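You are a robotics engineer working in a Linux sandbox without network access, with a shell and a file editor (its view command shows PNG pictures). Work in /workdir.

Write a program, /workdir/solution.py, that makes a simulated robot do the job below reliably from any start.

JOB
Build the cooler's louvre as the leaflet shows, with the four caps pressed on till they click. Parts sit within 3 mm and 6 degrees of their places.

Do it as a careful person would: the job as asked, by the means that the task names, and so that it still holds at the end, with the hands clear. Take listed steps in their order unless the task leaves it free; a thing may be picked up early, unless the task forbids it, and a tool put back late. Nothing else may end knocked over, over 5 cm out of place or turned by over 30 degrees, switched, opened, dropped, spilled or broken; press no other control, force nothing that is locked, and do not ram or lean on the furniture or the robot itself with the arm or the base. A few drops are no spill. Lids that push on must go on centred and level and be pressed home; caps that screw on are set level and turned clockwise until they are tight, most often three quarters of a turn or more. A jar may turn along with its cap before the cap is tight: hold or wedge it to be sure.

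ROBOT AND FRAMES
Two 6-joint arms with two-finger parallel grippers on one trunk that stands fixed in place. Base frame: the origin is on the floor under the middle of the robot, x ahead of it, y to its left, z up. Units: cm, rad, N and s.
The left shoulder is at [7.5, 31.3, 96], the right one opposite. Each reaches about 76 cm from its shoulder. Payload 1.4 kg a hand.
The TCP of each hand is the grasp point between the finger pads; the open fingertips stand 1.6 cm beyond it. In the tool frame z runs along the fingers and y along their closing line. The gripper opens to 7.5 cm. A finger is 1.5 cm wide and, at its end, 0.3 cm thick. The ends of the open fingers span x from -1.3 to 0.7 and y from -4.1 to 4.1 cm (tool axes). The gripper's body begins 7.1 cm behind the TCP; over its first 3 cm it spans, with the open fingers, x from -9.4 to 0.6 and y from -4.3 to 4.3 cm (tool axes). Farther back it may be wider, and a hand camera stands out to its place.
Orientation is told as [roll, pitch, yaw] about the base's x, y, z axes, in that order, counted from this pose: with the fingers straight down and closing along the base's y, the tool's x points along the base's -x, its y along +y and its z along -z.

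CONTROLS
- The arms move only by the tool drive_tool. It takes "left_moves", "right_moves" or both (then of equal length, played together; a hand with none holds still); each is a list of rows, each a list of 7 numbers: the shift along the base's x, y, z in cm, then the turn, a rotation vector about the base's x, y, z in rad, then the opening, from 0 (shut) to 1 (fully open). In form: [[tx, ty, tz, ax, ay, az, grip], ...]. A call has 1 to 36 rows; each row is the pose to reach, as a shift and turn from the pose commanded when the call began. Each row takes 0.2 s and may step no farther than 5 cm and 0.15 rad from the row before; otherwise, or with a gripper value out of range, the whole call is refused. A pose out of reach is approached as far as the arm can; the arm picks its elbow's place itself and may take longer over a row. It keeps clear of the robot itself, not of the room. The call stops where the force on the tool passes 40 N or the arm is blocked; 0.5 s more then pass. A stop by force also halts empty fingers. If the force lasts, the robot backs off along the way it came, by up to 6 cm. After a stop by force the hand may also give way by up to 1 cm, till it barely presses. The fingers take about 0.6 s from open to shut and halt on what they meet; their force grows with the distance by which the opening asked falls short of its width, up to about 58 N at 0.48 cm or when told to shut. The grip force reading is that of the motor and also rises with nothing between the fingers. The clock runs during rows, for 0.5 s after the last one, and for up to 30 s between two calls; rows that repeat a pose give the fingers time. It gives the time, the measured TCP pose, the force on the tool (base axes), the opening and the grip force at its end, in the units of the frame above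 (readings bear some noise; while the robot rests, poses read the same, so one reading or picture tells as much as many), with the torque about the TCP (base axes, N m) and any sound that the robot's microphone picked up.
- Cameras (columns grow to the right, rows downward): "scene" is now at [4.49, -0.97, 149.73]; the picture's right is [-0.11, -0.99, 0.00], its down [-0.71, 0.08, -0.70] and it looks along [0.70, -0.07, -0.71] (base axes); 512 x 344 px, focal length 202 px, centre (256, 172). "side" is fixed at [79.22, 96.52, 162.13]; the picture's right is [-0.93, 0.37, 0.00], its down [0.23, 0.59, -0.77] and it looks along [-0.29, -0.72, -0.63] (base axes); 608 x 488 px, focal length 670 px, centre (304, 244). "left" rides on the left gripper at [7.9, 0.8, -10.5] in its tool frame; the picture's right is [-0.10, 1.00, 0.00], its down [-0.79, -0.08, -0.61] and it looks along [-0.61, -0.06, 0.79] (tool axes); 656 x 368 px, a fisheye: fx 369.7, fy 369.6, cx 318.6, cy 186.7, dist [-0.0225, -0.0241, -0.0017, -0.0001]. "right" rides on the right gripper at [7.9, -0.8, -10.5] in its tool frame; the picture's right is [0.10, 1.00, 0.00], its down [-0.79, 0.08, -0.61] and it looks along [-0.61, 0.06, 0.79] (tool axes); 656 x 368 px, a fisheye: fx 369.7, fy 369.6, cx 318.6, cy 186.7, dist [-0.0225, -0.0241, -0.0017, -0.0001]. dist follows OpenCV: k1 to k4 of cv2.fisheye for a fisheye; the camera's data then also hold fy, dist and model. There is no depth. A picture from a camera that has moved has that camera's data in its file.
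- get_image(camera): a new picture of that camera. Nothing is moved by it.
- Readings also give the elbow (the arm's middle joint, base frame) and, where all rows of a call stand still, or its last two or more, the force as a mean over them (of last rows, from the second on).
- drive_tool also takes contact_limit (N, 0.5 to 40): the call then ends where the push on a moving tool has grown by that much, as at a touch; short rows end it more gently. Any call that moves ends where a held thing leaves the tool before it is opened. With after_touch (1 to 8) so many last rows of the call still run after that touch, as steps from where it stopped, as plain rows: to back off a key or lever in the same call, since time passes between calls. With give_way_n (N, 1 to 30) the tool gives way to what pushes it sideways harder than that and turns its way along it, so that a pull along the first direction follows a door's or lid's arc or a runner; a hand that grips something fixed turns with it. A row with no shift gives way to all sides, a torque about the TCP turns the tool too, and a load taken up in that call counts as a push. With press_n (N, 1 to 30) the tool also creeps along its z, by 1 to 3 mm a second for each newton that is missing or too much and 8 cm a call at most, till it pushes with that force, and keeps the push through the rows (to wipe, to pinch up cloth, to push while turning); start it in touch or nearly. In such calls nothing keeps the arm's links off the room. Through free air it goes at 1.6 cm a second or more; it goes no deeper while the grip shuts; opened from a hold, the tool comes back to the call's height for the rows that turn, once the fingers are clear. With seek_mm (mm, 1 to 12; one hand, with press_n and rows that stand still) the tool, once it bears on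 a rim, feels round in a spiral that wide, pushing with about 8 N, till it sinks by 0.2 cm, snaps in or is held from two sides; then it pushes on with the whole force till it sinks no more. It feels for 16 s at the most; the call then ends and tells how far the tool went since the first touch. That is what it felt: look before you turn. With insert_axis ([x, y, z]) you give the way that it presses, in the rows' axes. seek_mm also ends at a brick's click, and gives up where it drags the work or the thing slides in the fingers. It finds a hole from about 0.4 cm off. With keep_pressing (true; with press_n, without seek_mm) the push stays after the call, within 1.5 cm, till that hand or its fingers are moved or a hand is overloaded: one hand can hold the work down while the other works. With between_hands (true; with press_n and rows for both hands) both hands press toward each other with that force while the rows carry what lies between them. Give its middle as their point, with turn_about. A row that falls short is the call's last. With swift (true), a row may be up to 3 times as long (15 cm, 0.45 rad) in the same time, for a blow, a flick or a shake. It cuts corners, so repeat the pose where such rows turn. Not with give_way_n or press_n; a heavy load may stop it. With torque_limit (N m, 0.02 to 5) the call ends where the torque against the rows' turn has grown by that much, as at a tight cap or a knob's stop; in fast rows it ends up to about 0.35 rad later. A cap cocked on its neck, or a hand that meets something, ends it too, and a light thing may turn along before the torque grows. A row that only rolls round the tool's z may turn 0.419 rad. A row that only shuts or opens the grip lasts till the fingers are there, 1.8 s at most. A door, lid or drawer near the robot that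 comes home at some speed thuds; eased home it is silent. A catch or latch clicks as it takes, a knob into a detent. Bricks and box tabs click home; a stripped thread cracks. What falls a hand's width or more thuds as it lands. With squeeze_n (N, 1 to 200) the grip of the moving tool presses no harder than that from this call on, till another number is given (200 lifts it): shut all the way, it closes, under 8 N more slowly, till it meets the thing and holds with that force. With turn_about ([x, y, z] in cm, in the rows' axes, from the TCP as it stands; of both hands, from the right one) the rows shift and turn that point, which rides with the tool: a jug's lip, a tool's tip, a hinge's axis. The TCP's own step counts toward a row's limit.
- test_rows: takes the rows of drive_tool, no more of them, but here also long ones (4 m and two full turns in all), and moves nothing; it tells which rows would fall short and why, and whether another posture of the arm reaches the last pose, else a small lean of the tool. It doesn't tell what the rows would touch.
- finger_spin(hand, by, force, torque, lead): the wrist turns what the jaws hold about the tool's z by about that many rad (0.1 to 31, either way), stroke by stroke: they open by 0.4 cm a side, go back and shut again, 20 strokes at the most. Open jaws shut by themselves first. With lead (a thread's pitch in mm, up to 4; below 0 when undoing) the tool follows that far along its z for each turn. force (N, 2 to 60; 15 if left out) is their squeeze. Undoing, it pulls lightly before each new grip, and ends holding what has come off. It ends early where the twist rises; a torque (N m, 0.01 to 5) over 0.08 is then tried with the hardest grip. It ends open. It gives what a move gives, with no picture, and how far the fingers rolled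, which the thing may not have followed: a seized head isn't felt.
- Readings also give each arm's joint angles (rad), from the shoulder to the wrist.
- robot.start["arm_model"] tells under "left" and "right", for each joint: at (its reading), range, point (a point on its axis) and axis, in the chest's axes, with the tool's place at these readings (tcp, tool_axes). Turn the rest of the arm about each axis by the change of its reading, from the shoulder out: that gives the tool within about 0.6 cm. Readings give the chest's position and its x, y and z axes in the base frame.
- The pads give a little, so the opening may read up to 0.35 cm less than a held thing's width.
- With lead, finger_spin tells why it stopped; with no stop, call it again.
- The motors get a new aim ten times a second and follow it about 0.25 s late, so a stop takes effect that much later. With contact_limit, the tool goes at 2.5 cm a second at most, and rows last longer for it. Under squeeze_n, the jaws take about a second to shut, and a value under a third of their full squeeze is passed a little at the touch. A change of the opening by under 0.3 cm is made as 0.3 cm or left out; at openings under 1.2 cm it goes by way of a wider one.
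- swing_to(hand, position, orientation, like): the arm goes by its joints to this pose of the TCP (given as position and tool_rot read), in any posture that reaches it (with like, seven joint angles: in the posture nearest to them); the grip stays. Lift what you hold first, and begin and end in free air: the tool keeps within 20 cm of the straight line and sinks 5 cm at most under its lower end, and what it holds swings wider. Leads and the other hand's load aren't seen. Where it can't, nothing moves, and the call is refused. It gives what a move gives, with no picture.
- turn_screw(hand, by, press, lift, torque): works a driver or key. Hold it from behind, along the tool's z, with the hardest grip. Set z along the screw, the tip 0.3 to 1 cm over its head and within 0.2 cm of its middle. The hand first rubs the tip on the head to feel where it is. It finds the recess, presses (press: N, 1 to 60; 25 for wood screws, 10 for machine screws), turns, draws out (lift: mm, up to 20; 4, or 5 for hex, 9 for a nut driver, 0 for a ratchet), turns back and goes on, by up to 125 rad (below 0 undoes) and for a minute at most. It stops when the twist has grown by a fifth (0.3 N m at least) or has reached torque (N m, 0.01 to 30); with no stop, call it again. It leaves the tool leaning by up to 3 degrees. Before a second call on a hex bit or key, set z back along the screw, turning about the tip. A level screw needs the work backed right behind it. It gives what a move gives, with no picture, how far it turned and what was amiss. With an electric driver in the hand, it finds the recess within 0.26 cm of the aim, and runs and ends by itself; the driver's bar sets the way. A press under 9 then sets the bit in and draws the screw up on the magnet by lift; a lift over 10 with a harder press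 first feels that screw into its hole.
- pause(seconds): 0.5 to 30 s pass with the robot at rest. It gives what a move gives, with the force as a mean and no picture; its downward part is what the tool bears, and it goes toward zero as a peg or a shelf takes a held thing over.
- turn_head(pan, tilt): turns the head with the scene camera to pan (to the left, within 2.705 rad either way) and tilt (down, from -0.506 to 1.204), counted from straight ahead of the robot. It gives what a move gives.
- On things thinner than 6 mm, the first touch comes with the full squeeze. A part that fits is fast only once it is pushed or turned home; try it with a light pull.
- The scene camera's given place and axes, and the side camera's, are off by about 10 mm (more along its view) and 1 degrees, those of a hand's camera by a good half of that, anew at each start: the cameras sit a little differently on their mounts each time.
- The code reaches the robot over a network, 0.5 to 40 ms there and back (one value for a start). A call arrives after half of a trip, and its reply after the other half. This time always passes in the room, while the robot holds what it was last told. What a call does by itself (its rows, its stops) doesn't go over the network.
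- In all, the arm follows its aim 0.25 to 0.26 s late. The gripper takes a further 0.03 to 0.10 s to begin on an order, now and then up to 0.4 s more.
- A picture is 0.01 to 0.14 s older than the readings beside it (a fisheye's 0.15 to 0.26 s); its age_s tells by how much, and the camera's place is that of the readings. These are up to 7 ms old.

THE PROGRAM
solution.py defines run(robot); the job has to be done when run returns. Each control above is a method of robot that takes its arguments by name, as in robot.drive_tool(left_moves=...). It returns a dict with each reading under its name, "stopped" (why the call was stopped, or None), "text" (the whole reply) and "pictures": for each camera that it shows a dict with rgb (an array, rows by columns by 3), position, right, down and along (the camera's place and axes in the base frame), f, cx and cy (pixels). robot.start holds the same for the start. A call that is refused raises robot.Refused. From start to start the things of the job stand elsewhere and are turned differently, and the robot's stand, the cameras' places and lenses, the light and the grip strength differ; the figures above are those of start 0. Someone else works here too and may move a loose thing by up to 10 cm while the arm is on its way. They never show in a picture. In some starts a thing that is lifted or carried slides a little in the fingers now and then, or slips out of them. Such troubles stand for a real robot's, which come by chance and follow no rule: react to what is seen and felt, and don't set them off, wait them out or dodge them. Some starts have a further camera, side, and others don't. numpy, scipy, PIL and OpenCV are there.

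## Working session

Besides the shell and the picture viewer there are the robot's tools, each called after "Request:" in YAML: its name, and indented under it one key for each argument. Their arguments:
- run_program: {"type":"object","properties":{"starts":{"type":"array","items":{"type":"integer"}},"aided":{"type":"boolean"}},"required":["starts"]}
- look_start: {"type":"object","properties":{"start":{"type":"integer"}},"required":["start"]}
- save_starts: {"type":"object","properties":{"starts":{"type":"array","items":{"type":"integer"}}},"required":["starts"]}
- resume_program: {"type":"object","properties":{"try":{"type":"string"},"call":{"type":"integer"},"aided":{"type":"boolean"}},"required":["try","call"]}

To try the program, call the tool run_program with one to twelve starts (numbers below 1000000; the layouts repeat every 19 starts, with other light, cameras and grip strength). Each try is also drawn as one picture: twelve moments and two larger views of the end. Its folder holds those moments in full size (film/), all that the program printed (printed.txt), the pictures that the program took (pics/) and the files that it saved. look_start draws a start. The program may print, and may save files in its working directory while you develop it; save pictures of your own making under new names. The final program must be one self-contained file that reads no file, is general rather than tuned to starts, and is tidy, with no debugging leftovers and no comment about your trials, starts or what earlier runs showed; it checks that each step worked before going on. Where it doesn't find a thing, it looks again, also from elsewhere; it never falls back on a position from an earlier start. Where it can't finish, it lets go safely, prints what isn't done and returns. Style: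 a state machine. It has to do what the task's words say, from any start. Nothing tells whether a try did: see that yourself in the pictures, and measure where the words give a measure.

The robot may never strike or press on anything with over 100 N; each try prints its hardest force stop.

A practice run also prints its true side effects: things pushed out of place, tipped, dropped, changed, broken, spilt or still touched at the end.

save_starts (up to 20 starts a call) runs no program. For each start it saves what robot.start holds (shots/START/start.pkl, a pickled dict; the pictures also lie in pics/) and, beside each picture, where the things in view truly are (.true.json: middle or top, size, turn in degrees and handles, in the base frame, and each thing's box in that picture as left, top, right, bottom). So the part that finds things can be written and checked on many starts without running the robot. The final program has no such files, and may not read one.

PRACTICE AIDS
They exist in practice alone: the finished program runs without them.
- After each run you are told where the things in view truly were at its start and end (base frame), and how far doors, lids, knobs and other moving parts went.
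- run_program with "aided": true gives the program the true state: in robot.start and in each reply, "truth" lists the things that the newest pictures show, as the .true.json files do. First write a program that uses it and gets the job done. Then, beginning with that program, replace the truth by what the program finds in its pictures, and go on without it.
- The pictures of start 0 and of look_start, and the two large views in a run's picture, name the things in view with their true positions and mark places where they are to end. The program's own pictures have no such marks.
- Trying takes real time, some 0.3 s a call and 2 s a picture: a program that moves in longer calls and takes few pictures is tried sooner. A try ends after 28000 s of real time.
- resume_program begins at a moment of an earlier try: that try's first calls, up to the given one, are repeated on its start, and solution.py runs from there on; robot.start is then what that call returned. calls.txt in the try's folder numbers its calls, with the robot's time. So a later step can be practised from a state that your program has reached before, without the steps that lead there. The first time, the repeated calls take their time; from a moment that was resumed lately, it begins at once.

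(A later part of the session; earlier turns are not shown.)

```bash
cd /workdir && cat src/a_geom.py src/b_shape.py src/c_view.py
```

```text
import cv2
import numpy as np
from scipy import ndimage
from scipy.spatial import ConvexHull, cKDTree
from scipy.spatial.transform import Rotation

# ---------------------------------------------------------------- rigid poses

EX, EY, EZ = np.eye(3)
DOWN = np.diag([-1.0, 1.0, -1.0])      # the tool's axes at roll = pitch = yaw = 0
DEG = np.pi / 180


def unit(v):
    return v / np.maximum(np.linalg.norm(v, axis=-1, keepdims=True), 1e-12)


def turn(vector):
    return cv2.Rodrigues(np.array(vector, float))[0]


def turn_of(rot):
    return Rotation.from_matrix(rot).as_rotvec()


def pose(position=(0, 0, 0), rot=None):
    T = np.eye(4)
    T[:3, 3] = position
    if rot is not None:
        T[:3, :3] = rot
    return T


def level(position, yaw=0.0):
    return pose(position, turn(EZ * yaw))


def inv(T):
    return pose(-T[:3, :3].T @ T[:3, 3], T[:3, :3].T)


def apply(T, points):
    if T.ndim == 2:
        return np.asarray(points, float) @ T[:3, :3].T + T[:3, 3]
    return points @ np.swapaxes(T[..., :3, :3], -1, -2) + T[..., None, :3, 3]


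def nudge(step):
    """The pose for six numbers: a shift and a rotation vector."""
    return pose(step[:3], turn(step[3:]))


def step_of(T):
    return np.r_[T[:3, 3], turn_of(T[:3, :3])]


def shifted(T, shift):
    T = T.copy()
    T[..., :3, 3] += shift
    return T


def change(start, end):
    """The shift and turn from one pose to another, in the base's axes."""
    return np.r_[end[:3, 3] - start[:3, 3], turn_of(end[:3, :3] @ start[:3, :3].T)]


def changed(T, step):
    return pose(T[:3, 3] + step[:3], turn(step[3:]) @ T[:3, :3])


def yaw_of(T):
    return np.arctan2(T[1, 0], T[0, 0])


def wrap(angle, period=2 * np.pi):
    return (angle + period / 2) % period - period / 2


def grid(*axes):
    return np.stack(np.meshgrid(*axes, indexing="ij"), -1).reshape(-1, len(axes))


def span(half, step):
    n = int(round(half / step))
    return np.arange(-n, n + 1) * step


# ---------------------------------------------------------------- solid models

def box(low, high):
    return grid(*zip(low, high))


def prism(outline, axis, low, high):
    return np.array([np.insert(np.array(p, float), axis, c) for p in outline for c in (low, high)])


class Shape:
    """A union of convex blocks (corner lists) and rods (end, end, radius), with its edges."""

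    def __init__(self, blocks, rods=(), rings=(), pitch=0.2):
        self.rods = [(np.array(a, float), np.array(b, float), r) for a, b, r in rods]
        self.pitch = pitch
        angles = np.arange(10) * np.pi / 5
        round_blocks = [np.vstack([self._circle(end, b - a, r, angles)[0] for end in (a, b)])
                        for a, b, r in self.rods]
        self.blocks = [np.unique(np.array(b, float), axis=0) for b in blocks] + round_blocks
        planes = [np.unique(ConvexHull(b).equations.round(5), axis=0) for b in self.blocks]
        self.planes = np.vstack(planes).astype(np.float32)
        self.firsts = np.cumsum([0] + [len(p) for p in planes[:-1]])
        self.corners = np.vstack(self.blocks)
        solid = self.blocks[:len(blocks)] or self.blocks
        self.core = np.vstack([0.6 * b + 0.4 * b.mean(0) for b in solid])
        points, tangents = [np.zeros((0, 3))], [np.zeros((0, 3))]
        for corners, faces in zip(self.blocks[:len(blocks)], planes):
            on = np.abs(corners @ faces[:, :3].T + faces[:, 3]) < 1e-3
            for i, j in zip(*np.nonzero(np.triu(on.astype(int) @ on.T >= 2, 1))):
                line, way = self._line(corners[i], corners[j])
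                n1, n2 = faces[on[i] & on[j], :3][:2]
                if n1 @ n2 < 0.95:
                    keep = self._is_crease(line, way[0], n1, n2)
                    points.append(line[keep])
                    tangents.append(way[keep])
        for centre, axis, r in list(rings) + [(e, b - a, r) for a, b, r in self.rods for e in (a, b)]:
            count = max(10, int(2 * np.pi * r / pitch))
            line, way = self._circle(centre, axis, r, np.arange(count) * 2 * np.pi / count)
            points.append(line)
            tangents.append(way)
        self.points, self.tangents = np.vstack(points), np.vstack(tangents)

    @staticmethod
    def _circle(centre, axis, radius, angles):
        axis = unit(np.array(axis, float))
        u = unit(np.cross(axis, np.eye(3)[np.argmin(np.abs(axis))]))
        out = np.outer(np.cos(angles), u) + np.outer(np.sin(angles), np.cross(axis, u))
        return centre + radius * out, np.cross(axis, out)

    def _line(self, a, b):
        count = max(1, int(np.linalg.norm(b - a) / self.pitch))
        part = (np.arange(count) + 0.5) / count
        return a + np.outer(part, b - a), np.tile(unit(b - a), (count, 1))

    def _is_crease(self, line, way, n1, n2):
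        """False where a neighbouring block buries the edge or continues its face."""
        out = np.linalg.solve(np.array([n1, n2, way]), [[1, 1, -1], [1, -1, 1], [0, 0, 0]]).T
        filled = sum((self.depth(line + 0.02 * o) < 0).astype(int) for o in out)
        return filled % 2 == 0

    def depth(self, points):
        """About the distance of points from the solid, negative inside."""
        return np.maximum.reduceat(points @ self.planes[:, :3].T + self.planes[:, 3], self.firsts, 1).min(1)

    def edges(self, eye):
        """Points and directions along all creases and the rods' outlines as seen from eye."""
        points, tangents = [self.points], [self.tangents]
        for a, b, r in self.rods:
            side = r * unit(np.cross(b - a, eye - a))
            for s in (side, -side):
                line, way = self._line(a + s, b + s)
                points.append(line)
                tangents.append(way)
        return np.vstack(points), np.vstack(tangents)

    def hides(self, eye, points, margin=-0.015):
        """Whether the solid, grown by margin, lies between eye and each point."""
        normals = self.planes[:, :3]
        room = (margin - self.planes[:, 3] - normals @ eye).astype(np.float32)
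        rate = (points - eye).astype(np.float32) @ normals.T
        rate[np.abs(rate) < 1e-7] = 1e-7
        t = room / rate
        enter = np.maximum.reduceat(np.where(rate < 0, t, 0), self.firsts, 1)
        leave = np.minimum.reduceat(np.where(rate > 0, t, 1), self.firsts, 1)
        return (np.maximum(enter, 0) < np.minimum(leave, 1)).any(1)


class Wire:
    """Straight edges alone: (end, end, number of points)."""

    def __init__(self, lines):
        self.points = np.vstack([np.linspace(a, b, n) for a, b, n in lines])
        self.tangents = np.vstack([np.tile(unit(np.subtract(b, a)), (n, 1)) for a, b, n in lines])

    def edges(self, eye):
        return self.points, self.tangents

    def hides(self, eye, points, margin):
        return np.zeros(len(points), bool)


# ---------------------------------------------------------------- pictures

def ramp(value, zero, one):
    return np.clip((value - zero) / (one - zero), 0, 1)


class Picture:
    """One fisheye picture of a hand camera; points are in the camera's axes."""

    def __init__(self, data):
        self.rgb = np.asarray(data["rgb"]).astype(np.float32)
        self.focal = np.float32([data["f"], data["fy"]])
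        self.centre = np.float32([data["cx"], data["cy"]])
        self.dist = [float(k) for k in data["dist"]]
        self.size = np.array(self.rgb.shape[1::-1])
        self.tone = np.log(cv2.GaussianBlur(self.rgb, (0, 0), 0.7) + 25)
        self._responses, self._likeness = {}, {}

    def _bend(self, angle):
        k, t = self.dist, angle * angle
        return 1 + t * (k[0] + t * (k[1] + t * (k[2] + t * k[3])))

    def project(self, points):
        radius = np.sqrt(points[..., 0] ** 2 + points[..., 1] ** 2 + 1e-12)
        angle = np.arctan2(radius, points[..., 2])
        scale = angle * self._bend(np.minimum(angle, 1.3)) / radius
        return points[..., :2] * scale[..., None] * self.focal + self.centre

    def rays(self, pixels):
        flat = (np.asarray(pixels, float) - self.centre) / self.focal
        bent = np.maximum(np.linalg.norm(flat, axis=-1), 1e-9)
        angle = bent
        for _ in range(6):
            angle = bent / self._bend(angle)
        return np.concatenate([flat * (np.sin(angle) / bent)[..., None], np.cos(angle)[..., None]], -1)

    def inside(self, pixels, border=3):
        within = (pixels > border) & (pixels < np.float32(self.size - 1 - border))
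        return within[..., 0] & within[..., 1]

    @staticmethod
    def sample(image, pixels):
        shape = pixels.shape[:-1]
        flat = pixels.reshape(len(pixels), -1, 2).astype(np.float32)
        values = cv2.remap(image, flat[..., 0], flat[..., 1], cv2.INTER_LINEAR, borderMode=cv2.BORDER_REPLICATE)
        return values.reshape(shape + image.shape[2:])

    def response(self, blur=0):
        """For eight directions, how much each pixel looks like an edge across that direction."""
        if blur not in self._responses:
            if blur:
                layers = [cv2.GaussianBlur(cv2.dilate(m, np.ones((3, 3))), (0, 0), blur) for m in self.response()]
            else:
                gx, gy = (cv2.Sobel(self.tone, cv2.CV_32F, *order, scale=0.125) for order in ((1, 0), (0, 1)))
                xx, xy, yy = ((a * b).mean(2) for a, b in ((gx, gx), (gx, gy), (gy, gy)))
                floor = 0.012 ** 2 + 3 * np.median(xx + yy)
                across = (np.cos(a) ** 2 * xx + np.sin(2 * a) * xy + np.sin(a) ** 2 * yy
                          for a in np.arange(8) * np.pi / 8)
                layers = [np.maximum(3 * part - 2 * (xx + yy), 0) / (xx + yy + floor) for part in across]
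            self._responses[blur] = np.array(layers, np.float32)
        return self._responses[blur]

    def likeness(self, colour):
        """From 0 to 1, how well each pixel has that colour, judged against the table's wood."""
        if not self._likeness:
            red, green, blue = np.moveaxis(self.tone, -1, 0)
            warm = red - blue
            near = np.s_[:self.size[1] * 2 // 3]
            wood = warm[near] > min(0.25, np.percentile(warm[near], 70))
            wood_warm, wood_red, wood_green = (np.median(m[near][wood]) for m in (warm, red, green))
            plain = ramp(warm, 0.7 * wood_warm, 0.35 * wood_warm) * ramp(warm, -0.45, -0.3)
            self._likeness = {
                "blue": ramp(warm, -0.2, -0.45),
                "orange": ramp(warm - wood_warm, 0.15, 0.45) * ramp(red - wood_red, -0.25, 0.05),
                "white": plain * ramp(green - wood_green, 0.0, 0.35),
                "grey": plain * ramp(green - wood_green, 0.65, 0.4),
                "black": plain * ramp(red - wood_red, -0.25, -0.55),
                "wood": ramp(warm, 0.4 * wood_warm, 0.7 * wood_warm)}
        return self._likeness[colour].astype(np.float32)

    def find_edges(self, pixels, normals, reach):
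        """Along each normal, the offset in pixels of the likeliest edge, and a weight from 0 to 1."""
        steps = span(reach + 1.0, 0.5)
        lines = pixels[:, None] + steps[:, None] * normals[:, None]
        along = (normals[:, ::-1] * [1, -1])[:, None]
        profile = sum(self.sample(self.tone, lines + k * along) for k in (-1.2, 0, 1.2)) / 3
        slope = np.sqrt(((profile[:, 2:] - profile[:, :-2]) ** 2).mean(2))
        before, middle, after = slope[:, :-2], slope[:, 1:-1], slope[:, 2:]
        steps = steps[2:-2]
        strength = middle ** 2 / (middle ** 2 + 0.025 ** 2) * ((middle >= before) & (middle >= after))
        best = np.argmax(strength * np.sqrt(middle) * np.exp(-1.5 * (steps / reach) ** 2), 1)
        pick = np.arange(len(best)), best
        curve = np.minimum(before[pick] - 2 * middle[pick] + after[pick], -1e-9)
        fine = np.clip(0.25 * (before[pick] - after[pick]) / curve, -0.25, 0.25)
        return steps[best] + fine, strength[pick]
```

```bash
cd /workdir && cat src/d_fit.py src/e_kin.py src/f_parts.py
```

```text
# ---------------------------------------------------------------- fitting models to pictures

class Sight:
    """A shape at a pose in a picture's camera axes; one that is not used only hides the others."""

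    def __init__(self, picture, shape, T, used=True, margin=-0.015, colour=None):
        self.picture, self.shape, self.T = picture, shape, T
        self.used, self.margin, self.colour = used, margin, colour

    def hides(self, points, margin=None):
        back = inv(self.T)
        return self.shape.hides(back[:3, 3], apply(back, points), self.margin if margin is None else margin)

    def in_view(self, points, sights):
        """Which of the points (shape's axes) lie in the picture, with no other shape before them."""
        seen = apply(self.T, points)
        free = (seen[:, 2] > 1) & self.picture.inside(self.picture.project(seen))
        for other in sights:
            if other.picture is self.picture and other is not self and free.any():
                free[free] = ~other.hides(seen[free])
        return free

    def outline(self, sights, most=700):
        """The visible edge points (shape's axes) and their normals in the picture."""
        picture = self.picture
        points, tangents = self.shape.edges(inv(self.T)[:3, 3])
        seen = apply(self.T, points)
        pixels = picture.project(seen)
        way = picture.project(apply(self.T, points + 0.05 * tangents)) - pixels
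        size = 0.05 * picture.focal[0] / np.linalg.norm(seen, axis=1)
        index = np.nonzero((seen[:, 2] > 1) & picture.inside(pixels) & (np.linalg.norm(way, axis=1) > 0.15 * size))[0]
        index = index[::max(1, len(index) // (4 * most))]
        if len(index):
            index = index[~self.hides(seen[index], -0.015)]
        index = index[self.in_view(points[index], sights)]
        normals = unit(way[index, ::-1] * [1, -1])
        if len(index) > 1:
            i, j = cKDTree(pixels[index]).query_pairs(3.0, output_type="ndarray").T
            apart = np.abs(((pixels[index[i]] - pixels[index[j]]) * normals[i]).sum(1))
            twin = (np.abs((normals[i] * normals[j]).sum(1)) > 0.85) & (apart > 0.8) & (apart < 2.0)
            single = ~np.isin(np.arange(len(index)), np.r_[i[twin], j[twin]])
            if single.mean() > 0.3:
                index, normals = index[single], normals[single]
        keep = np.unique(np.linspace(0, len(index) - 1, min(most, len(index))).astype(int))
        return points[index[keep]], normals[keep]

    def pixels(self, points):
        return self.picture.project(apply(self.T, points))


def search(scene, start, offsets, blur, most=120):
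    """How well scene(start + offset) lies on its pictures, for each offset; shifts are taken as linear."""
    sights = scene(start)
    moved = [scene(start + 1e-3 * e) if offsets[:, k].any() else sights for k, e in enumerate(np.eye(len(start)))]
    offsets = offsets.astype(np.float32)

    def cells(n, points):
        picture, seen = sights[n].picture, apply(sights[n].T, points)
        rates = np.array([(apply(m[n].T, points) - seen) / 1e-3 for m in moved], np.float32)
        pixels = picture.project(seen.astype(np.float32) + np.tensordot(offsets, rates, 1))
        u, v = np.moveaxis(np.clip(pixels + 0.5, 0, picture.size - 1).astype(np.int32), -1, 0)
        return v, u, picture.inside(pixels, 1)

    total, count = np.zeros(len(offsets)), 0
    for n, sight in enumerate(sights):
        points, normals = sight.outline(sights, most) if sight.used else ((), ())
        if len(points) < 4:
            continue
        v, u, inside = cells(n, points)
        direction = np.round(np.arctan2(normals[:, 1], normals[:, 0]) * 8 / np.pi).astype(int) % 8
        score = np.where(inside, sight.picture.response(blur)[direction, v, u], 0.2).mean(1)
        core = sight.shape.core[sight.in_view(sight.shape.core, sights)][:most] if sight.colour else ()
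        if len(core):
            v, u, inside = cells(n, core)
            score += 0.4 * np.where(inside, sight.picture.likeness(sight.colour)[v, u], 0.5).mean(1)
        total += len(points) * score
        count += len(points)
    return total / max(count, 1)


def home_in(scene, start, sigma, tries=4000):
    """The numbers, within a few sigma of start, at which the scene lies best on its pictures."""
    random = np.random.default_rng(0)
    x = start
    for scale, blur, count in ((1.2, 3.0, tries), (0.4, 1.5, tries // 3), (0.15, 0.8, tries // 5)):
        offsets = random.standard_normal((count, len(x))) * sigma * scale
        offsets[0] = 0
        strain = (((x + offsets - start) / np.maximum(sigma, 1e-6)) ** 2).sum(1)
        x = x + offsets[np.argmax(search(scene, x, offsets, blur) - 0.002 * strain)]
    return x


class Fit:
    """Adjusts the numbers x of scene(x) till its shapes lie on the edges of their pictures.

    Beforehand x is zero, give or take sigma. Afterwards `match` tells for each sight the share
    of its edge points that lie on an edge, and `count` how many there are."""

    def __init__(self, scene, sigma, start=None, reaches=(4, 3, 2, 2, 1.5)):
        sigma = np.asarray(sigma, float)
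        x = np.zeros(len(sigma)) if start is None else np.array(start, float)
        outlines = None
        for stage, reach in enumerate(reaches):
            sights = scene(x)
            if stage % 2 == 0:
                outlines = {n: s.outline(sights) for n, s in enumerate(sights) if s.used}
            moved = [scene(x + 1e-4 * e) for e in np.eye(len(x))]
            self.match, self.count = np.zeros(len(sights)), np.zeros(len(sights), int)
            rows, misses, weights = [np.zeros((0, len(x)))], [[]], [[]]
            for n, (points, normals) in outlines.items():
                if len(points) < 4:
                    continue
                pixels = sights[n].pixels(points)
                miss, weight = sights[n].picture.find_edges(pixels, normals, max(reach, 2.0))
                rates = [((m[n].pixels(points) - pixels) * normals).sum(1) / 1e-4 for m in moved]
                self.match[n], self.count[n] = np.mean(weight * (np.abs(miss) < 1.0)), len(points)
                rows.append(np.array(rates).T)
                misses.append(miss)
                weights.append(weight / (1 + len(points) / 40))
            rows, misses, weights = np.vstack(rows), np.hstack(misses), np.hstack(weights)
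            step = np.zeros(len(x))
            for _ in range(5):
                trust = weights / (1 + ((misses - rows @ step) / (0.35 * reach)) ** 2) ** 2 / 0.4 ** 2
                self.information = rows.T @ (trust[:, None] * rows) + np.diag(sigma ** -2.0)
                step = np.linalg.solve(self.information, rows.T @ (trust * misses) - x / sigma ** 2)
            x = x + step
        self.x, self.sights = x, scene(x)
        self.covariance = np.linalg.inv(self.information)
        self.quality = self.match @ self.count / max(self.count.sum(), 1)


# ---------------------------------------------------------------- kinematics of an arm

BASES = {"left": np.array([6.0, 30.0, 96.0]), "right": np.array([6.0, -30.0, 96.0])}
SHOULDER, UPPER, FORE, LINK = 2.0, 26.4, np.hypot(24.5, 6.0), 7.4
WRIST_TO_TCP = np.array([4.4, 0.0, 16.63])
# Joints: heading, shoulder, elbow (0 is straight), wrist pitch, wrist yaw, roll.
LOWEST = np.array([-2.5, -1.536, 0.0, -1.296, -1.536, -2.059])
HIGHEST = np.array([2.5, 2.059, 2.8, 1.776, 1.536, 2.059])


def about(axis, angles):
    """Rotations about a coordinate axis, one for each angle."""
    i, j = (axis + 1) % 3, (axis + 2) % 3
    rot = np.zeros(np.shape(angles) + (3, 3))
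    rot[..., axis, axis] = 1
    rot[..., i, i] = rot[..., j, j] = np.cos(angles)
    rot[..., j, i] = np.sin(angles)
    rot[..., i, j] = -rot[..., j, i]
    return rot


def poses(positions, rots):
    T = np.zeros(np.shape(rots)[:-2] + (4, 4))
    T[..., :3, :3], T[..., :3, 3], T[..., 3, 3] = rots, positions, 1
    return T


def skeleton(side, joints):
    """The places of shoulder, elbow and the two wrist joints."""
    slopes = np.cumsum(joints[..., 1:4], -1)
    lengths = np.array([UPPER, FORE, LINK])
    out, up = (np.insert(np.cumsum(lengths * f(slopes), -1), 0, 0, -1) for f in (np.sin, np.cos))
    heading = joints[..., :1]
    return BASES[side] + np.stack([(out + SHOULDER) * np.cos(heading), (out + SHOULDER) * np.sin(heading), up], -1)


def forward(side, joints):
    q = np.moveaxis(joints, -1, 0)
    rots = about(2, q[0]) @ about(1, q[1] + q[2] + q[3] - np.pi) @ about(0, q[4]) @ about(2, q[5]) @ DOWN
    return poses(skeleton(side, joints)[..., 3, :] + rots @ WRIST_TO_TCP, rots)


def inverse(side, T):
    """The joints for tool poses, and the arm's reach to spare in cm (negative out of reach)."""
    wrist = T[..., :3, 3] - T[..., :3, :3] @ WRIST_TO_TCP - BASES[side]
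    heading = np.arctan2(wrist[..., 1], wrist[..., 0])
    M = about(2, -heading) @ T[..., :3, :3] @ DOWN
    pitch = np.arctan2(M[..., 0, 2], M[..., 2, 2])
    out = np.hypot(wrist[..., 0], wrist[..., 1]) - SHOULDER + LINK * np.sin(pitch)
    up = wrist[..., 2] + LINK * np.cos(pitch)
    distance = np.hypot(out, up)
    elbow = np.arccos(np.clip((distance ** 2 - UPPER ** 2 - FORE ** 2) / (2 * UPPER * FORE), -1, 1))
    shoulder = np.arctan2(out, up) - np.arctan2(FORE * np.sin(elbow), UPPER + FORE * np.cos(elbow))
    joints = np.stack([heading, shoulder, elbow, pitch + np.pi - shoulder - elbow,
                       -np.arcsin(np.clip(M[..., 1, 2], -1, 1)), np.arctan2(M[..., 1, 0], M[..., 1, 1])], -1)
    return joints, UPPER + FORE - distance


def jacobian(side, joints):
    """Shift (cm) and turn of the tool in the base's axes per radian of each joint, a row a joint."""
    T = forward(side, joints)
    return np.array([change(T, moved) / 1e-5 for moved in forward(side, joints + 1e-5 * np.eye(6))])


# ---------------------------------------------------------------- the parts (cm, each from the middle of its foot)

SIDES = (1, -1)
SLOTS = (np.arange(8) - 3.5) * 2.8      # the vanes' places along the frame
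RAIL, RAIL_TOP = 7.5, 3.9               # the rails' middle lines, across the frame, and their height
POST, POST_TOP = 12.2, 6.1              # the posts' places along the rails, and their height
BOARD = 0.6                             # the jig's board under the frame
TABLE_GUESS = 74.0                      # where the search for the frame begins
HALF_TURN = level((0, 0, 0), np.pi)


class Kind:
    """A sort of thing: shape and colour for pictures, boxes to keep clear of, and its foot's height at rest."""

    def __init__(self, name, shape, colour, boxes, foot):
        self.name, self.shape, self.colour, self.foot = name, shape, colour, foot
        boxes = np.sort(np.array(boxes, float), axis=1)
        self.middles, self.halves = boxes.mean(1), (boxes[:, 1] - boxes[:, 0]) / 2
        self.hull = box(boxes[:, 0].min(0), boxes[:, 1].max(0))
        self.skin = np.vstack([grid(*(np.linspace(a, b, int((b - a) / 2.5) + 2) for a, b in zip(*ends)))
                               for ends in boxes])

    def distance(self, points):
        out = np.abs(points[:, None] - self.middles) - self.halves
        return (np.linalg.norm(np.maximum(out, 0), axis=2) + np.minimum(out.max(2), 0)).min(1)


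def frame_kind():
    blocks, rods = [], []
    boxes = [((-15.0, -9.8, -BOARD), (15.0, 9.8, 0.0))]
    for s in SIDES:
        blocks.append(box((-13.4, s * 6.8, 0), (13.4, s * 8.2, 3.1)))
        for a, b in zip(np.r_[-13.4, SLOTS + 0.31], np.r_[SLOTS - 0.31, 13.4]):
            first = [(a, RAIL_TOP)] if a == -13.4 else [(a, RAIL_TOP - 0.2), (a + 0.2, RAIL_TOP)]
            last = [(b, RAIL_TOP)] if b == 13.4 else [(b, RAIL_TOP - 0.2), (b - 0.2, RAIL_TOP)]
            blocks.append(prism([(a, 3.1), (b, 3.1)] + first + last, 1, s * 6.8, s * 8.2))
        blocks.append(box((s * 12.4, -6.8, 0), (s * 13.4, 6.8, 3.5)))
        rods += [((t * POST, s * RAIL, RAIL_TOP), (t * POST, s * RAIL, POST_TOP - 0.12), 0.275) for t in SIDES]
        boxes += [((-13.4, s * 6.8, 0), (13.4, s * 8.2, RAIL_TOP)), ((s * 12.4, -8.2, 0), (s * 13.4, 8.2, 3.5)),
                  ((-15.0, s * 8.2, 0), (15.0, s * 9.8, 1.1)), ((s * 13.4, -9.8, 0), (s * 15.0, 9.8, 1.1))]
        boxes += [((t * POST - 0.3, s * RAIL - 0.3, 0), (t * POST + 0.3, s * RAIL + 0.3, POST_TOP)) for t in SIDES]
    return Kind("frame", Shape(blocks, rods, pitch=0.25), "grey", boxes, BOARD)


def vane_kind():
    blocks = [box((-0.15, -6.62, 0), (0.15, 6.62, 1.8))]
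    blocks += [prism([(s * 0.7, 1.8), (s * 6.62, 1.8), (s * 6.62, 3.4), (s * 0.9, 3.4), (s * 0.7, 3.2)], 0, -0.15, 0.15)
               for s in SIDES]
    rods = [((0, s * 6.62, 2.6), (0, s * 8.1, 2.6), 0.27) for s in SIDES]
    boxes = [((-0.15, -6.6, 0), (0.15, 6.6, 3.4)), ((-0.25, -8.1, 2.35), (0.25, 8.1, 2.85))]
    return Kind("vane", Shape(blocks, rods, pitch=0.15), "white", boxes, 0.6)


def link_kind():
    body, knob = ((-10.8, -0.6, 0), (10.8, 0.6, 2.0)), ((-0.95, -0.55, 2.0), (0.95, 0.55, 4.2))
    blocks = [box((-10.8, -0.6, 0.8), body[1]), box(*knob)]
    blocks += [box((a, -0.6, 0), (b, 0.6, 0.8)) for a, b in zip(np.r_[-10.8, SLOTS + 0.2], np.r_[SLOTS - 0.2, 10.8])]
    return Kind("link bar", Shape(blocks), "orange", [body, knob], 0.0)


def strip_kind():
    body = (-13.0, -0.7, 0), (13.0, 0.7, 1.0)
    shape = Shape([box(*body)], rings=[((s * POST, 0, 1.0), EZ, 0.32) for s in SIDES], pitch=0.12)
    shape.core = grid(span(12, 1.0), [0.0], [0.5])
    return Kind("keeper strip", shape, "blue", [body], 1.2)


FRAME, VANE, LINK_BAR, STRIP = frame_kind(), vane_kind(), link_kind(), strip_kind()
CAP = Kind("cap", Shape([], [((0, 0, 0), (0, 0, 1.6), 0.8)], pitch=0.1), "black",
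           [((-0.75, -0.75, 0), (0.75, 0.75, 1.6))], 0.0)
STAND = Kind("vane stand", None, None, [((-11.5, -5.0, 0), (11.5, 5.0, 1.5))], 0.0)
REST = Kind("strip rest", None, None,
            [((s * 6.5, -4.5, 0), (s * 7.5, 4.5, 1.2)) for s in SIDES] + [((-7, -0.5, 0), (7, 0.5, 1.2))], 0.0)


# ---------------------------------------------------------------- the gripper (tool axes)

FULL = 7.5                              # the widest opening
# A finger's cross-sections: z, how far it reaches back along x, and its thickness.
FINGER = np.array([(1.6, -0.6, 0.15), (1.3, -1.3, 0.2), (-1.04, -2.94, 0.62), (-5.13, -5.8, 2.32), (-6.0, -6.4, 2.32)])
FRONT = 0.68
FINGER_SHAPES = [Shape([np.vstack([box((back, 0, z), (FRONT, s * thick, z)) for z, back, thick in sections])
                        for sections in (FINGER[:3], FINGER[2:])], pitch=9) for s in SIDES]
CARRIAGE_SHAPE = Shape([box((-9.4, -6.2, -9.0), (0.75, 6.2, -5.9))], pitch=9)
BODY_SHAPE = Shape([], [((-4.4, 0, -8.0), (-4.4, 0, -22.0), 4.2), ((0, 0, -12.0), (9.0, 0, -10.5), 1.3)], pitch=9)


def finger_edges(width):
    """The edges of the fingers that their own camera sees plainly."""
    lines = [((FRONT, 0.2, 1.28), (FRONT, 0.58, -0.83), 16), ((FRONT, 0.72, -1.286), (FRONT, 2.066, -4.516), 24),
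             ((FRONT, 0.045, 1.6), (FRONT, 0.1, 1.6), 2)]
    if width > 3:
        lines.append(((-1.7, 0.006, 0.76), (-4.783, 0.048, -3.72), 24))
    return Wire([((a + EY * width / 2) * [1, s, 1], (b + EY * width / 2) * [1, s, 1], n)
                 for a, b, n in lines for s in SIDES])
```

```bash
cd /workdir && cat src/g_hand.py src/h_world.py
```

```text
# ---------------------------------------------------------------- an arm with its gripper and camera

RUN_UP = np.array([0.022, 0.03, 0.024, -0.034, -0.034, 0.026])       # more than friction and backlash take up
STIFFNESS = np.array([80.0, 80.0, 80.0, 15.0, 15.0, 15.0])           # N m per radian


class ArmModel:
    """How the true arms depart from their readings, learnt from sightings of the frame.

    For each arm: six joint offsets, two sags and a shift; for both: the trunk's shift and turn."""

    MEAN = [0, 0.003, -0.015, 0.02, 0, 0, 0.008, 0.003, 0, 0, 0]
    SIGMA = [0.015, 0.012, 0.02, 0.03, 0.03, 0.06, 0.008, 0.01, 0.25, 0.25, 0.25]
    PLAY = np.array([0.15, 0.15, 0.15, 0.008, 0.008, 0.008])         # what the model leaves over

    def __init__(self):
        self.x = np.r_[self.MEAN, self.MEAN, np.zeros(4)]
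        self.doubt = np.diag(np.r_[self.SIGMA, self.SIGMA, 4, 4, 2, 0.06] ** 2)

    @staticmethod
    def _terms(side, joints, x):
        own = x[:11] if side == "left" else x[11:22]
        lean = np.sin(np.cumsum(joints[..., 1:4], -1))
        offsets = own[:6] + 0 * joints
        offsets[..., 1] += own[6] * (lean @ [1.0, 0.7, 0.2] - 1.2)
        offsets[..., 3] += own[7] * lean[..., 2]
        return offsets, level(x[22:25] + own[8:], x[25])

    def pose_at(self, side, joints, x=None):
        """The tool's true poses for these readings of the joints."""
        offsets, trunk = self._terms(side, joints, self.x if x is None else x)
        return trunk @ forward(side, joints + offsets)

    def bones(self, side, joints):
        offsets, trunk = self._terms(side, joints, self.x)
        return apply(trunk, skeleton(side, joints + offsets))

    def joints_for(self, side, T):
        """The joints' readings for true poses, and the room to spare in cm (negative out of reach)."""
        joints, spare = inverse(side, inv(self._terms(side, np.zeros(6), self.x)[1]) @ T)
        joints = joints - self._terms(side, joints, self.x)[0]
        room = np.minimum(joints - LOWEST, HIGHEST - joints)[..., [0, 1, 3, 4, 5]].min(-1)
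        return joints, np.minimum(spare, 25 * (room - 0.04))

    def learn(self, side, joints, T, covariance):
        """Takes in that the tool truly stood at T at these readings."""
        x = self.x
        for _ in range(2):
            back = inv(self.pose_at(side, joints, x))
            rates = np.array([step_of(back @ self.pose_at(side, joints, x + 1e-5 * e)) for e in np.eye(len(x))]).T / 1e-5
            spread = rates @ self.doubt @ rates.T + covariance + np.diag(self.PLAY ** 2)
            gain = self.doubt @ rates.T @ np.linalg.inv(spread)
            x = self.x + gain @ (step_of(back @ T) + rates @ (x - self.x))
        self.x = x
        self.doubt += np.diag((0.02 * np.r_[self.SIGMA, self.SIGMA, np.zeros(4)]) ** 2) - gain @ rates @ self.doubt


def gripper_sights(picture, T, width):
    """A gripper as things that hide, with T the tool's pose in the camera's axes."""
    fingers = [Sight(picture, shape, T @ pose(EY * s * width / 2), False, 0.1) for s, shape in zip(SIDES, FINGER_SHAPES)]
    return fingers + [Sight(picture, CARRIAGE_SHAPE, T, False, 0.1)]


class View:
    """A picture with the joints, the tool's pose and the opening that go with it."""

    def __init__(self, hand, data):
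        self.hand, self.picture = hand, Picture(data)
        self.joints, self.tool, self.width = hand.joints, hand.T, hand.width
        self._free = None

    @property
    def camera(self):
        return self.tool @ self.hand.mount

    def gripper(self):
        """The camera's own gripper, as things that hide."""
        return gripper_sights(self.picture, inv(self.hand.mount), self.width)

    def free(self, pixels):
        """Whether pixels lie in the picture and beside the gripper."""
        if self._free is None:
            size = self.picture.size
            rays = 30 * self.picture.rays(grid(np.arange(2, size[1], 4), np.arange(2, size[0], 4))[:, ::-1])
            self._free = np.float32(~np.any([s.hides(rays, 0.2) for s in self.gripper()], 0)).reshape(size[::-1] // 4)
        return (self.picture.sample(self._free, (pixels - 2) / 4) > 0.99) & self.picture.inside(pixels)


class Hand:
    """T is the tool's true pose as best known; aim is the pose that the robot was last told."""

    def __init__(self, robot, side, model):
        self.robot, self.side, self.model = robot, side, model
        self.residual, self.lag = np.eye(4), np.zeros(6)
        self.opening, self.load = FULL, None
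        self.take(robot.start)
        self.aim = self.read
        data = robot.start["pictures"][side]
        axes = Rotation.from_matrix(np.transpose([data["right"], data["down"], data["along"]])).as_matrix()
        self.mount = inv(self.read) @ pose(data["position"], axes)
        self.first_view = View(self, data)

    def take(self, reply):
        def reading(name):
            return np.array(reply[f"{self.side}_{name}"])

        self.reply = reply
        self.read = pose(reading("position"), Rotation.from_euler("xyz", reading("tool_rot")).as_matrix() @ DOWN)
        self.joints = inverse(self.side, self.read)[0]
        self.width = float(reading("width"))
        self.force = reading("mean force" if f"{self.side}_mean force" in reply else "wrist_force")

    # ------------------------------------------------------------ readings against truth

    def pose_at(self, joints):
        return self.model.pose_at(self.side, joints)

    def joints_for(self, T):
        return self.model.joints_for(self.side, T)

    @property
    def T(self):
        return self.pose_at(self.joints) @ self.residual

    def calibrate(self, views):
        """Finds the camera's place on the hand from the fingers' edges."""
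        wires = [finger_edges(view.width) for view in views]

        def scene(x):
            return [Sight(view.picture, wire, inv(self.mount @ nudge(x))) for view, wire in zip(views, wires)]

        x = np.zeros(6)
        for steps, blur in ((((1.6, 0.16), (1.2, 0.12), (2.4, 0.4)), 3.0), (((0.3, 0.05), (0.2, 0.04), (0.6, 0.15)), 0.8)):
            offsets = grid(*(span(*s) for s in steps), [0], [0], [0])
            x = x + offsets[np.argmax(search(scene, x, offsets, blur))]
        fit = Fit(scene, [0.6, 0.6, 1.0, 0.008, 0.008, 0.008], x, reaches=(6, 5, 4, 3, 2, 2))
        if fit.quality > 0.35:
            self.mount = self.mount @ nudge(fit.x)
        return fit.quality

    # ------------------------------------------------------------ pictures

    def view(self):
        return View(self, self.robot.get_image(camera=self.side)["pictures"][self.side])

    # ------------------------------------------------------------ moving

    def play(self, rows, openings=None):
        """Sends poses as rows; False if the robot stopped short."""
        openings = np.broadcast_to(self.opening if openings is None else openings, len(rows))
        for first in range(0, len(rows), 36):
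            part = slice(first, first + 36)
            moves = [[*change(self.aim, T).tolist(), float(w / FULL)] for T, w in zip(rows[part], openings[part])]
            self.take(self.robot.drive_tool(**{f"{self.side}_moves": moves}))
            self.aim, self.opening = rows[part][-1], float(openings[part][-1])
            if self.reply["stopped"] or "out of reach" in self.reply["text"]:
                self.aim = self.read
                return False
        return True

    def _aim_for(self, T):
        """The joints to ask for, so that the tool truly comes to rest at T."""
        read = forward(self.side, self.joints_for(T @ inv(self.residual))[0])
        joints = inverse(self.side, changed(read, self.lag))[0]
        return np.clip(joints, LOWEST + [0, 0, 0.13, 0.01, 0.01, 0.01], HIGHEST - 0.01)

    def _rows(self, stations, pace):
        """Rows from the present aim through joint stations, easing in and out, pace cm a row at most."""
        stations = np.vstack([inverse(self.side, self.aim)[0], stations])
        dense = np.vstack([np.linspace(a, b, 12, endpoint=False) for a, b in zip(stations, stations[1:])] + [stations[-1]])
        T = forward(self.side, dense)
        steps = np.maximum(np.linalg.norm(np.diff(T[:, :3, 3], axis=0), axis=1),
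                           25 * np.linalg.norm(np.diff(T[:, :3, :3], axis=0), axis=(1, 2))) + 1e-6
        way = np.r_[0, np.cumsum(steps)]
        count = int(way[-1] / pace) + 1
        speed = np.minimum(1, (np.minimum(np.arange(count + 2), np.arange(count + 2)[::-1]) + 1) / 2.5)
        marks = np.cumsum(speed) / speed.sum() * way[-1]
        return np.array([np.interp(marks, way, column) for column in dense.T]).T

    def settle(self, T, via=(), opening=None):
        """Goes to T by way of joint stations. Every joint ends its way in the same sense each time,
        so that friction and backlash always leave the same lag, which is allowed for."""
        goal = self._aim_for(T)
        ending = np.clip(goal - np.outer([1, 1, 0.6, 0.3, 0.1, 0, 0], RUN_UP), LOWEST + 0.005, HIGHEST - 0.005)
        rows = np.vstack([self._rows([*via, ending[0]], 4.0), ending[1:]])
        done = self.play(forward(self.side, rows), opening)
        if done and np.linalg.norm(self.force) < 4:
            self.lag = change(self.read, self.aim)
        return done

    def slide(self, T, pace=0.5, opening=None):
        """Goes to T in a straight line."""
        start = self.aim
        step = change(start, forward(self.side, self._aim_for(T)))
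        count = int(max(np.linalg.norm(step[:3]), 30 * np.linalg.norm(step[3:])) / pace) + 1
        return self.play([changed(start, step * min(1, k / count)) for k in range(1, count + 2)], opening)

    def grip(self, opening, rows=2):
        return self.play([self.aim] * rows, opening)


# ---------------------------------------------------------------- what is where

CAMERA_SIGMA = np.array([0.3, 0.3, 0.3, 0.012, 0.012, 0.012])
ON_TABLE = np.array([0.4, 0.4, 0.08, 0.006, 0.006, 0.02])
IN_HAND = np.array([0.15, 0.15, 0.15, 0.03, 0.03, 0.03])


class Thing:
    """T is its pose; while a hand holds it, grip is its pose in the tool's axes."""

    def __init__(self, kind, T):
        self.kind, self._T = kind, T
        self.hand = self.grip = self.place = None

    @property
    def T(self):
        return self.hand.T @ self.grip if self.hand else self._T

    @T.setter
    def T(self, T):
        if self.hand:
            self.grip = inv(self.hand.T) @ T
        self._T = T

    def held_by(self, hand):
        T = self.T
        if self.hand:
            self.hand.load = None
        self.hand = hand
        if hand:
            hand.load = self
        self.T = T


class Observation:
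    """Fits the frame and the loose things (thing: sigma) to pictures that were taken together."""

    def __init__(self, world, views, loose, anchored=True, wide=1.0):
        self.world, self.views, self.loose = world, views, list(loose)
        self.shown = [t for t in world.things if t.kind.shape] + [t for t in loose if t not in world.things]
        self.poses = {thing: thing.T for thing in self.shown}
        self.tools = {hand: hand.T for hand in world.hands}
        sigmas = [CAMERA_SIGMA * wide] * len(views) + [np.array(s, float) for s in loose.values()]
        if any(thing.kind is CAP for thing in loose):
            sigmas[len(views):] = [s * [1, 1, 1, 1, 1, 1e-3 if t.kind is CAP else 1] for t, s in loose.items()]
        self.sigma = np.concatenate(sigmas)
        x = np.zeros(len(self.sigma))
        self.anchors = set()
        for n in range(len(views) if anchored and world.frame else 0):
            x = self._anchor(x, n)
        for n, thing in enumerate(self.loose, len(views)):
            sigma = self._block(n)
            if not (self.anchors or thing.hand):
                sigma[6 * n:6 * n + 6] = np.hypot(sigmas[n], CAMERA_SIGMA * wide)
            x = home_in(lambda y: self.scene(y, {(v, thing) for v in views}), x, sigma)
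        used = self.anchors | {(view, thing) for view in views for thing in loose}
        self.fit = Fit(lambda y: self.scene(y, used), self.sigma, x)
        self.x = self.fit.x

    def _block(self, n):
        return self.sigma * (np.arange(len(self.sigma)) // 6 == n)

    def _anchor(self, x, n):
        """Sets one camera by the frame, if enough of the frame shows."""
        used = {(self.views[n], self.world.frame)}
        sights = self.scene(x, used)
        if len(next(s for s in sights if s.used).outline(sights)[0]) < 90:
            return x
        for scale in (1, 3):
            found = home_in(lambda y: self.scene(y, used), x, self._block(n) * scale, 4000 * scale)
            block = np.eye(len(x))[6 * n:6 * n + 6]
            rest = found - block.T @ block @ found
            fit = Fit(lambda y: self.scene(rest + y @ block, used), self.sigma[:6] * scale, block @ found, (5, 4, 3))
            if fit.quality > 0.42:
                self.anchors |= used
                return rest + fit.x @ block
        return x

    def tool(self, view, x=None):
        n = self.views.index(view)
        return view.tool @ nudge((self.x if x is None else x)[6 * n:6 * n + 6])

    def pose(self, thing, x=None):
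        x = self.x if x is None else x
        T = self.poses[thing]
        for view in self.views:
            if thing.hand is view.hand:
                T = self.tool(view, x) @ thing.grip
        if thing in self.loose:
            n = len(self.views) + self.loose.index(thing)
            T = T @ nudge(x[6 * n:6 * n + 6])
        return T

    def scene(self, x, used):
        sights = []
        placed = {thing: self.pose(thing, x) for thing in self.shown}
        tools = {**self.tools, **{view.hand: self.tool(view, x) for view in self.views}}
        for view in self.views:
            back = inv(self.tool(view, x) @ view.hand.mount)
            for thing, T in placed.items():
                colour = thing.kind.colour if thing.kind is not FRAME else None
                sights.append(Sight(view.picture, thing.kind.shape, back @ T, (view, thing) in used, 0.03, colour))
                sights[-1].key = view, thing
            sights += view.gripper()
            other = self.world.other(view.hand)
            if view.joints is view.hand.joints:
                sights += gripper_sights(view.picture, back @ tools[other], other.width)
                sights.append(Sight(view.picture, BODY_SHAPE, back @ tools[other], False, 0.2))
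        return sights

    def seen(self, thing, views=None):
        """The share of a thing's visible edges that were found, and how many edge points are visible."""
        pick = [getattr(s, "key", None) in [(view, thing) for view in views or self.views] for s in self.fit.sights]
        count = self.fit.count[pick].sum()
        return self.fit.match[pick] @ self.fit.count[pick] / max(count, 1), count

    def colour(self, thing, colour=None, scale=1.0):
        """How well the thing's inside (scaled about its middle) shows its colour, or another one."""
        middle = thing.kind.shape.core.mean(0)
        core = middle + (thing.kind.shape.core - middle) * scale * (1 if scale == 1 else 1.7)
        values = [[]]
        for sight in self.fit.sights:
            if getattr(sight, "key", (0, 0))[1] is thing:
                points = core[sight.in_view(core, self.fit.sights)]
                if len(points):
                    values.append(sight.picture.sample(sight.picture.likeness(colour or thing.kind.colour), sight.pixels(points)))
        values = np.concatenate(values)
        return values.mean() if len(values) else 0.0

    def adopt(self, things=None):
        """Takes the fitted poses as the truth about the hands and these things."""
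        found = {thing: self.pose(thing) for thing in (self.loose if things is None else things)}
        for n, view in enumerate(self.views):
            hand, T = view.hand, self.tool(view)
            if self.seen(self.world.frame, [view])[1] > 150 and self.seen(self.world.frame, [view])[0] > 0.45:
                hand.model.learn(hand.side, view.joints, T, self.fit.covariance[6 * n:6 * n + 6, 6 * n:6 * n + 6])
            if view.joints is hand.joints:
                hand.residual = inv(hand.pose_at(hand.joints)) @ T
        for thing, T in found.items():
            thing.T = T


class World:
    def __init__(self, robot):
        model = ArmModel()
        self.hands = [Hand(robot, side, model) for side in ("left", "right")]
        self.things, self.frame = [], None

    @property
    def table(self):
        return self.frame.T[2, 3] - BOARD

    def all(self, kind):
        return [thing for thing in self.things if thing.kind is kind]

    def other(self, hand):
        return self.hands[hand is self.hands[0]]

    def resting(self, kind, place, yaw):
        return level([place[0], place[1], self.table + kind.foot], yaw)
```

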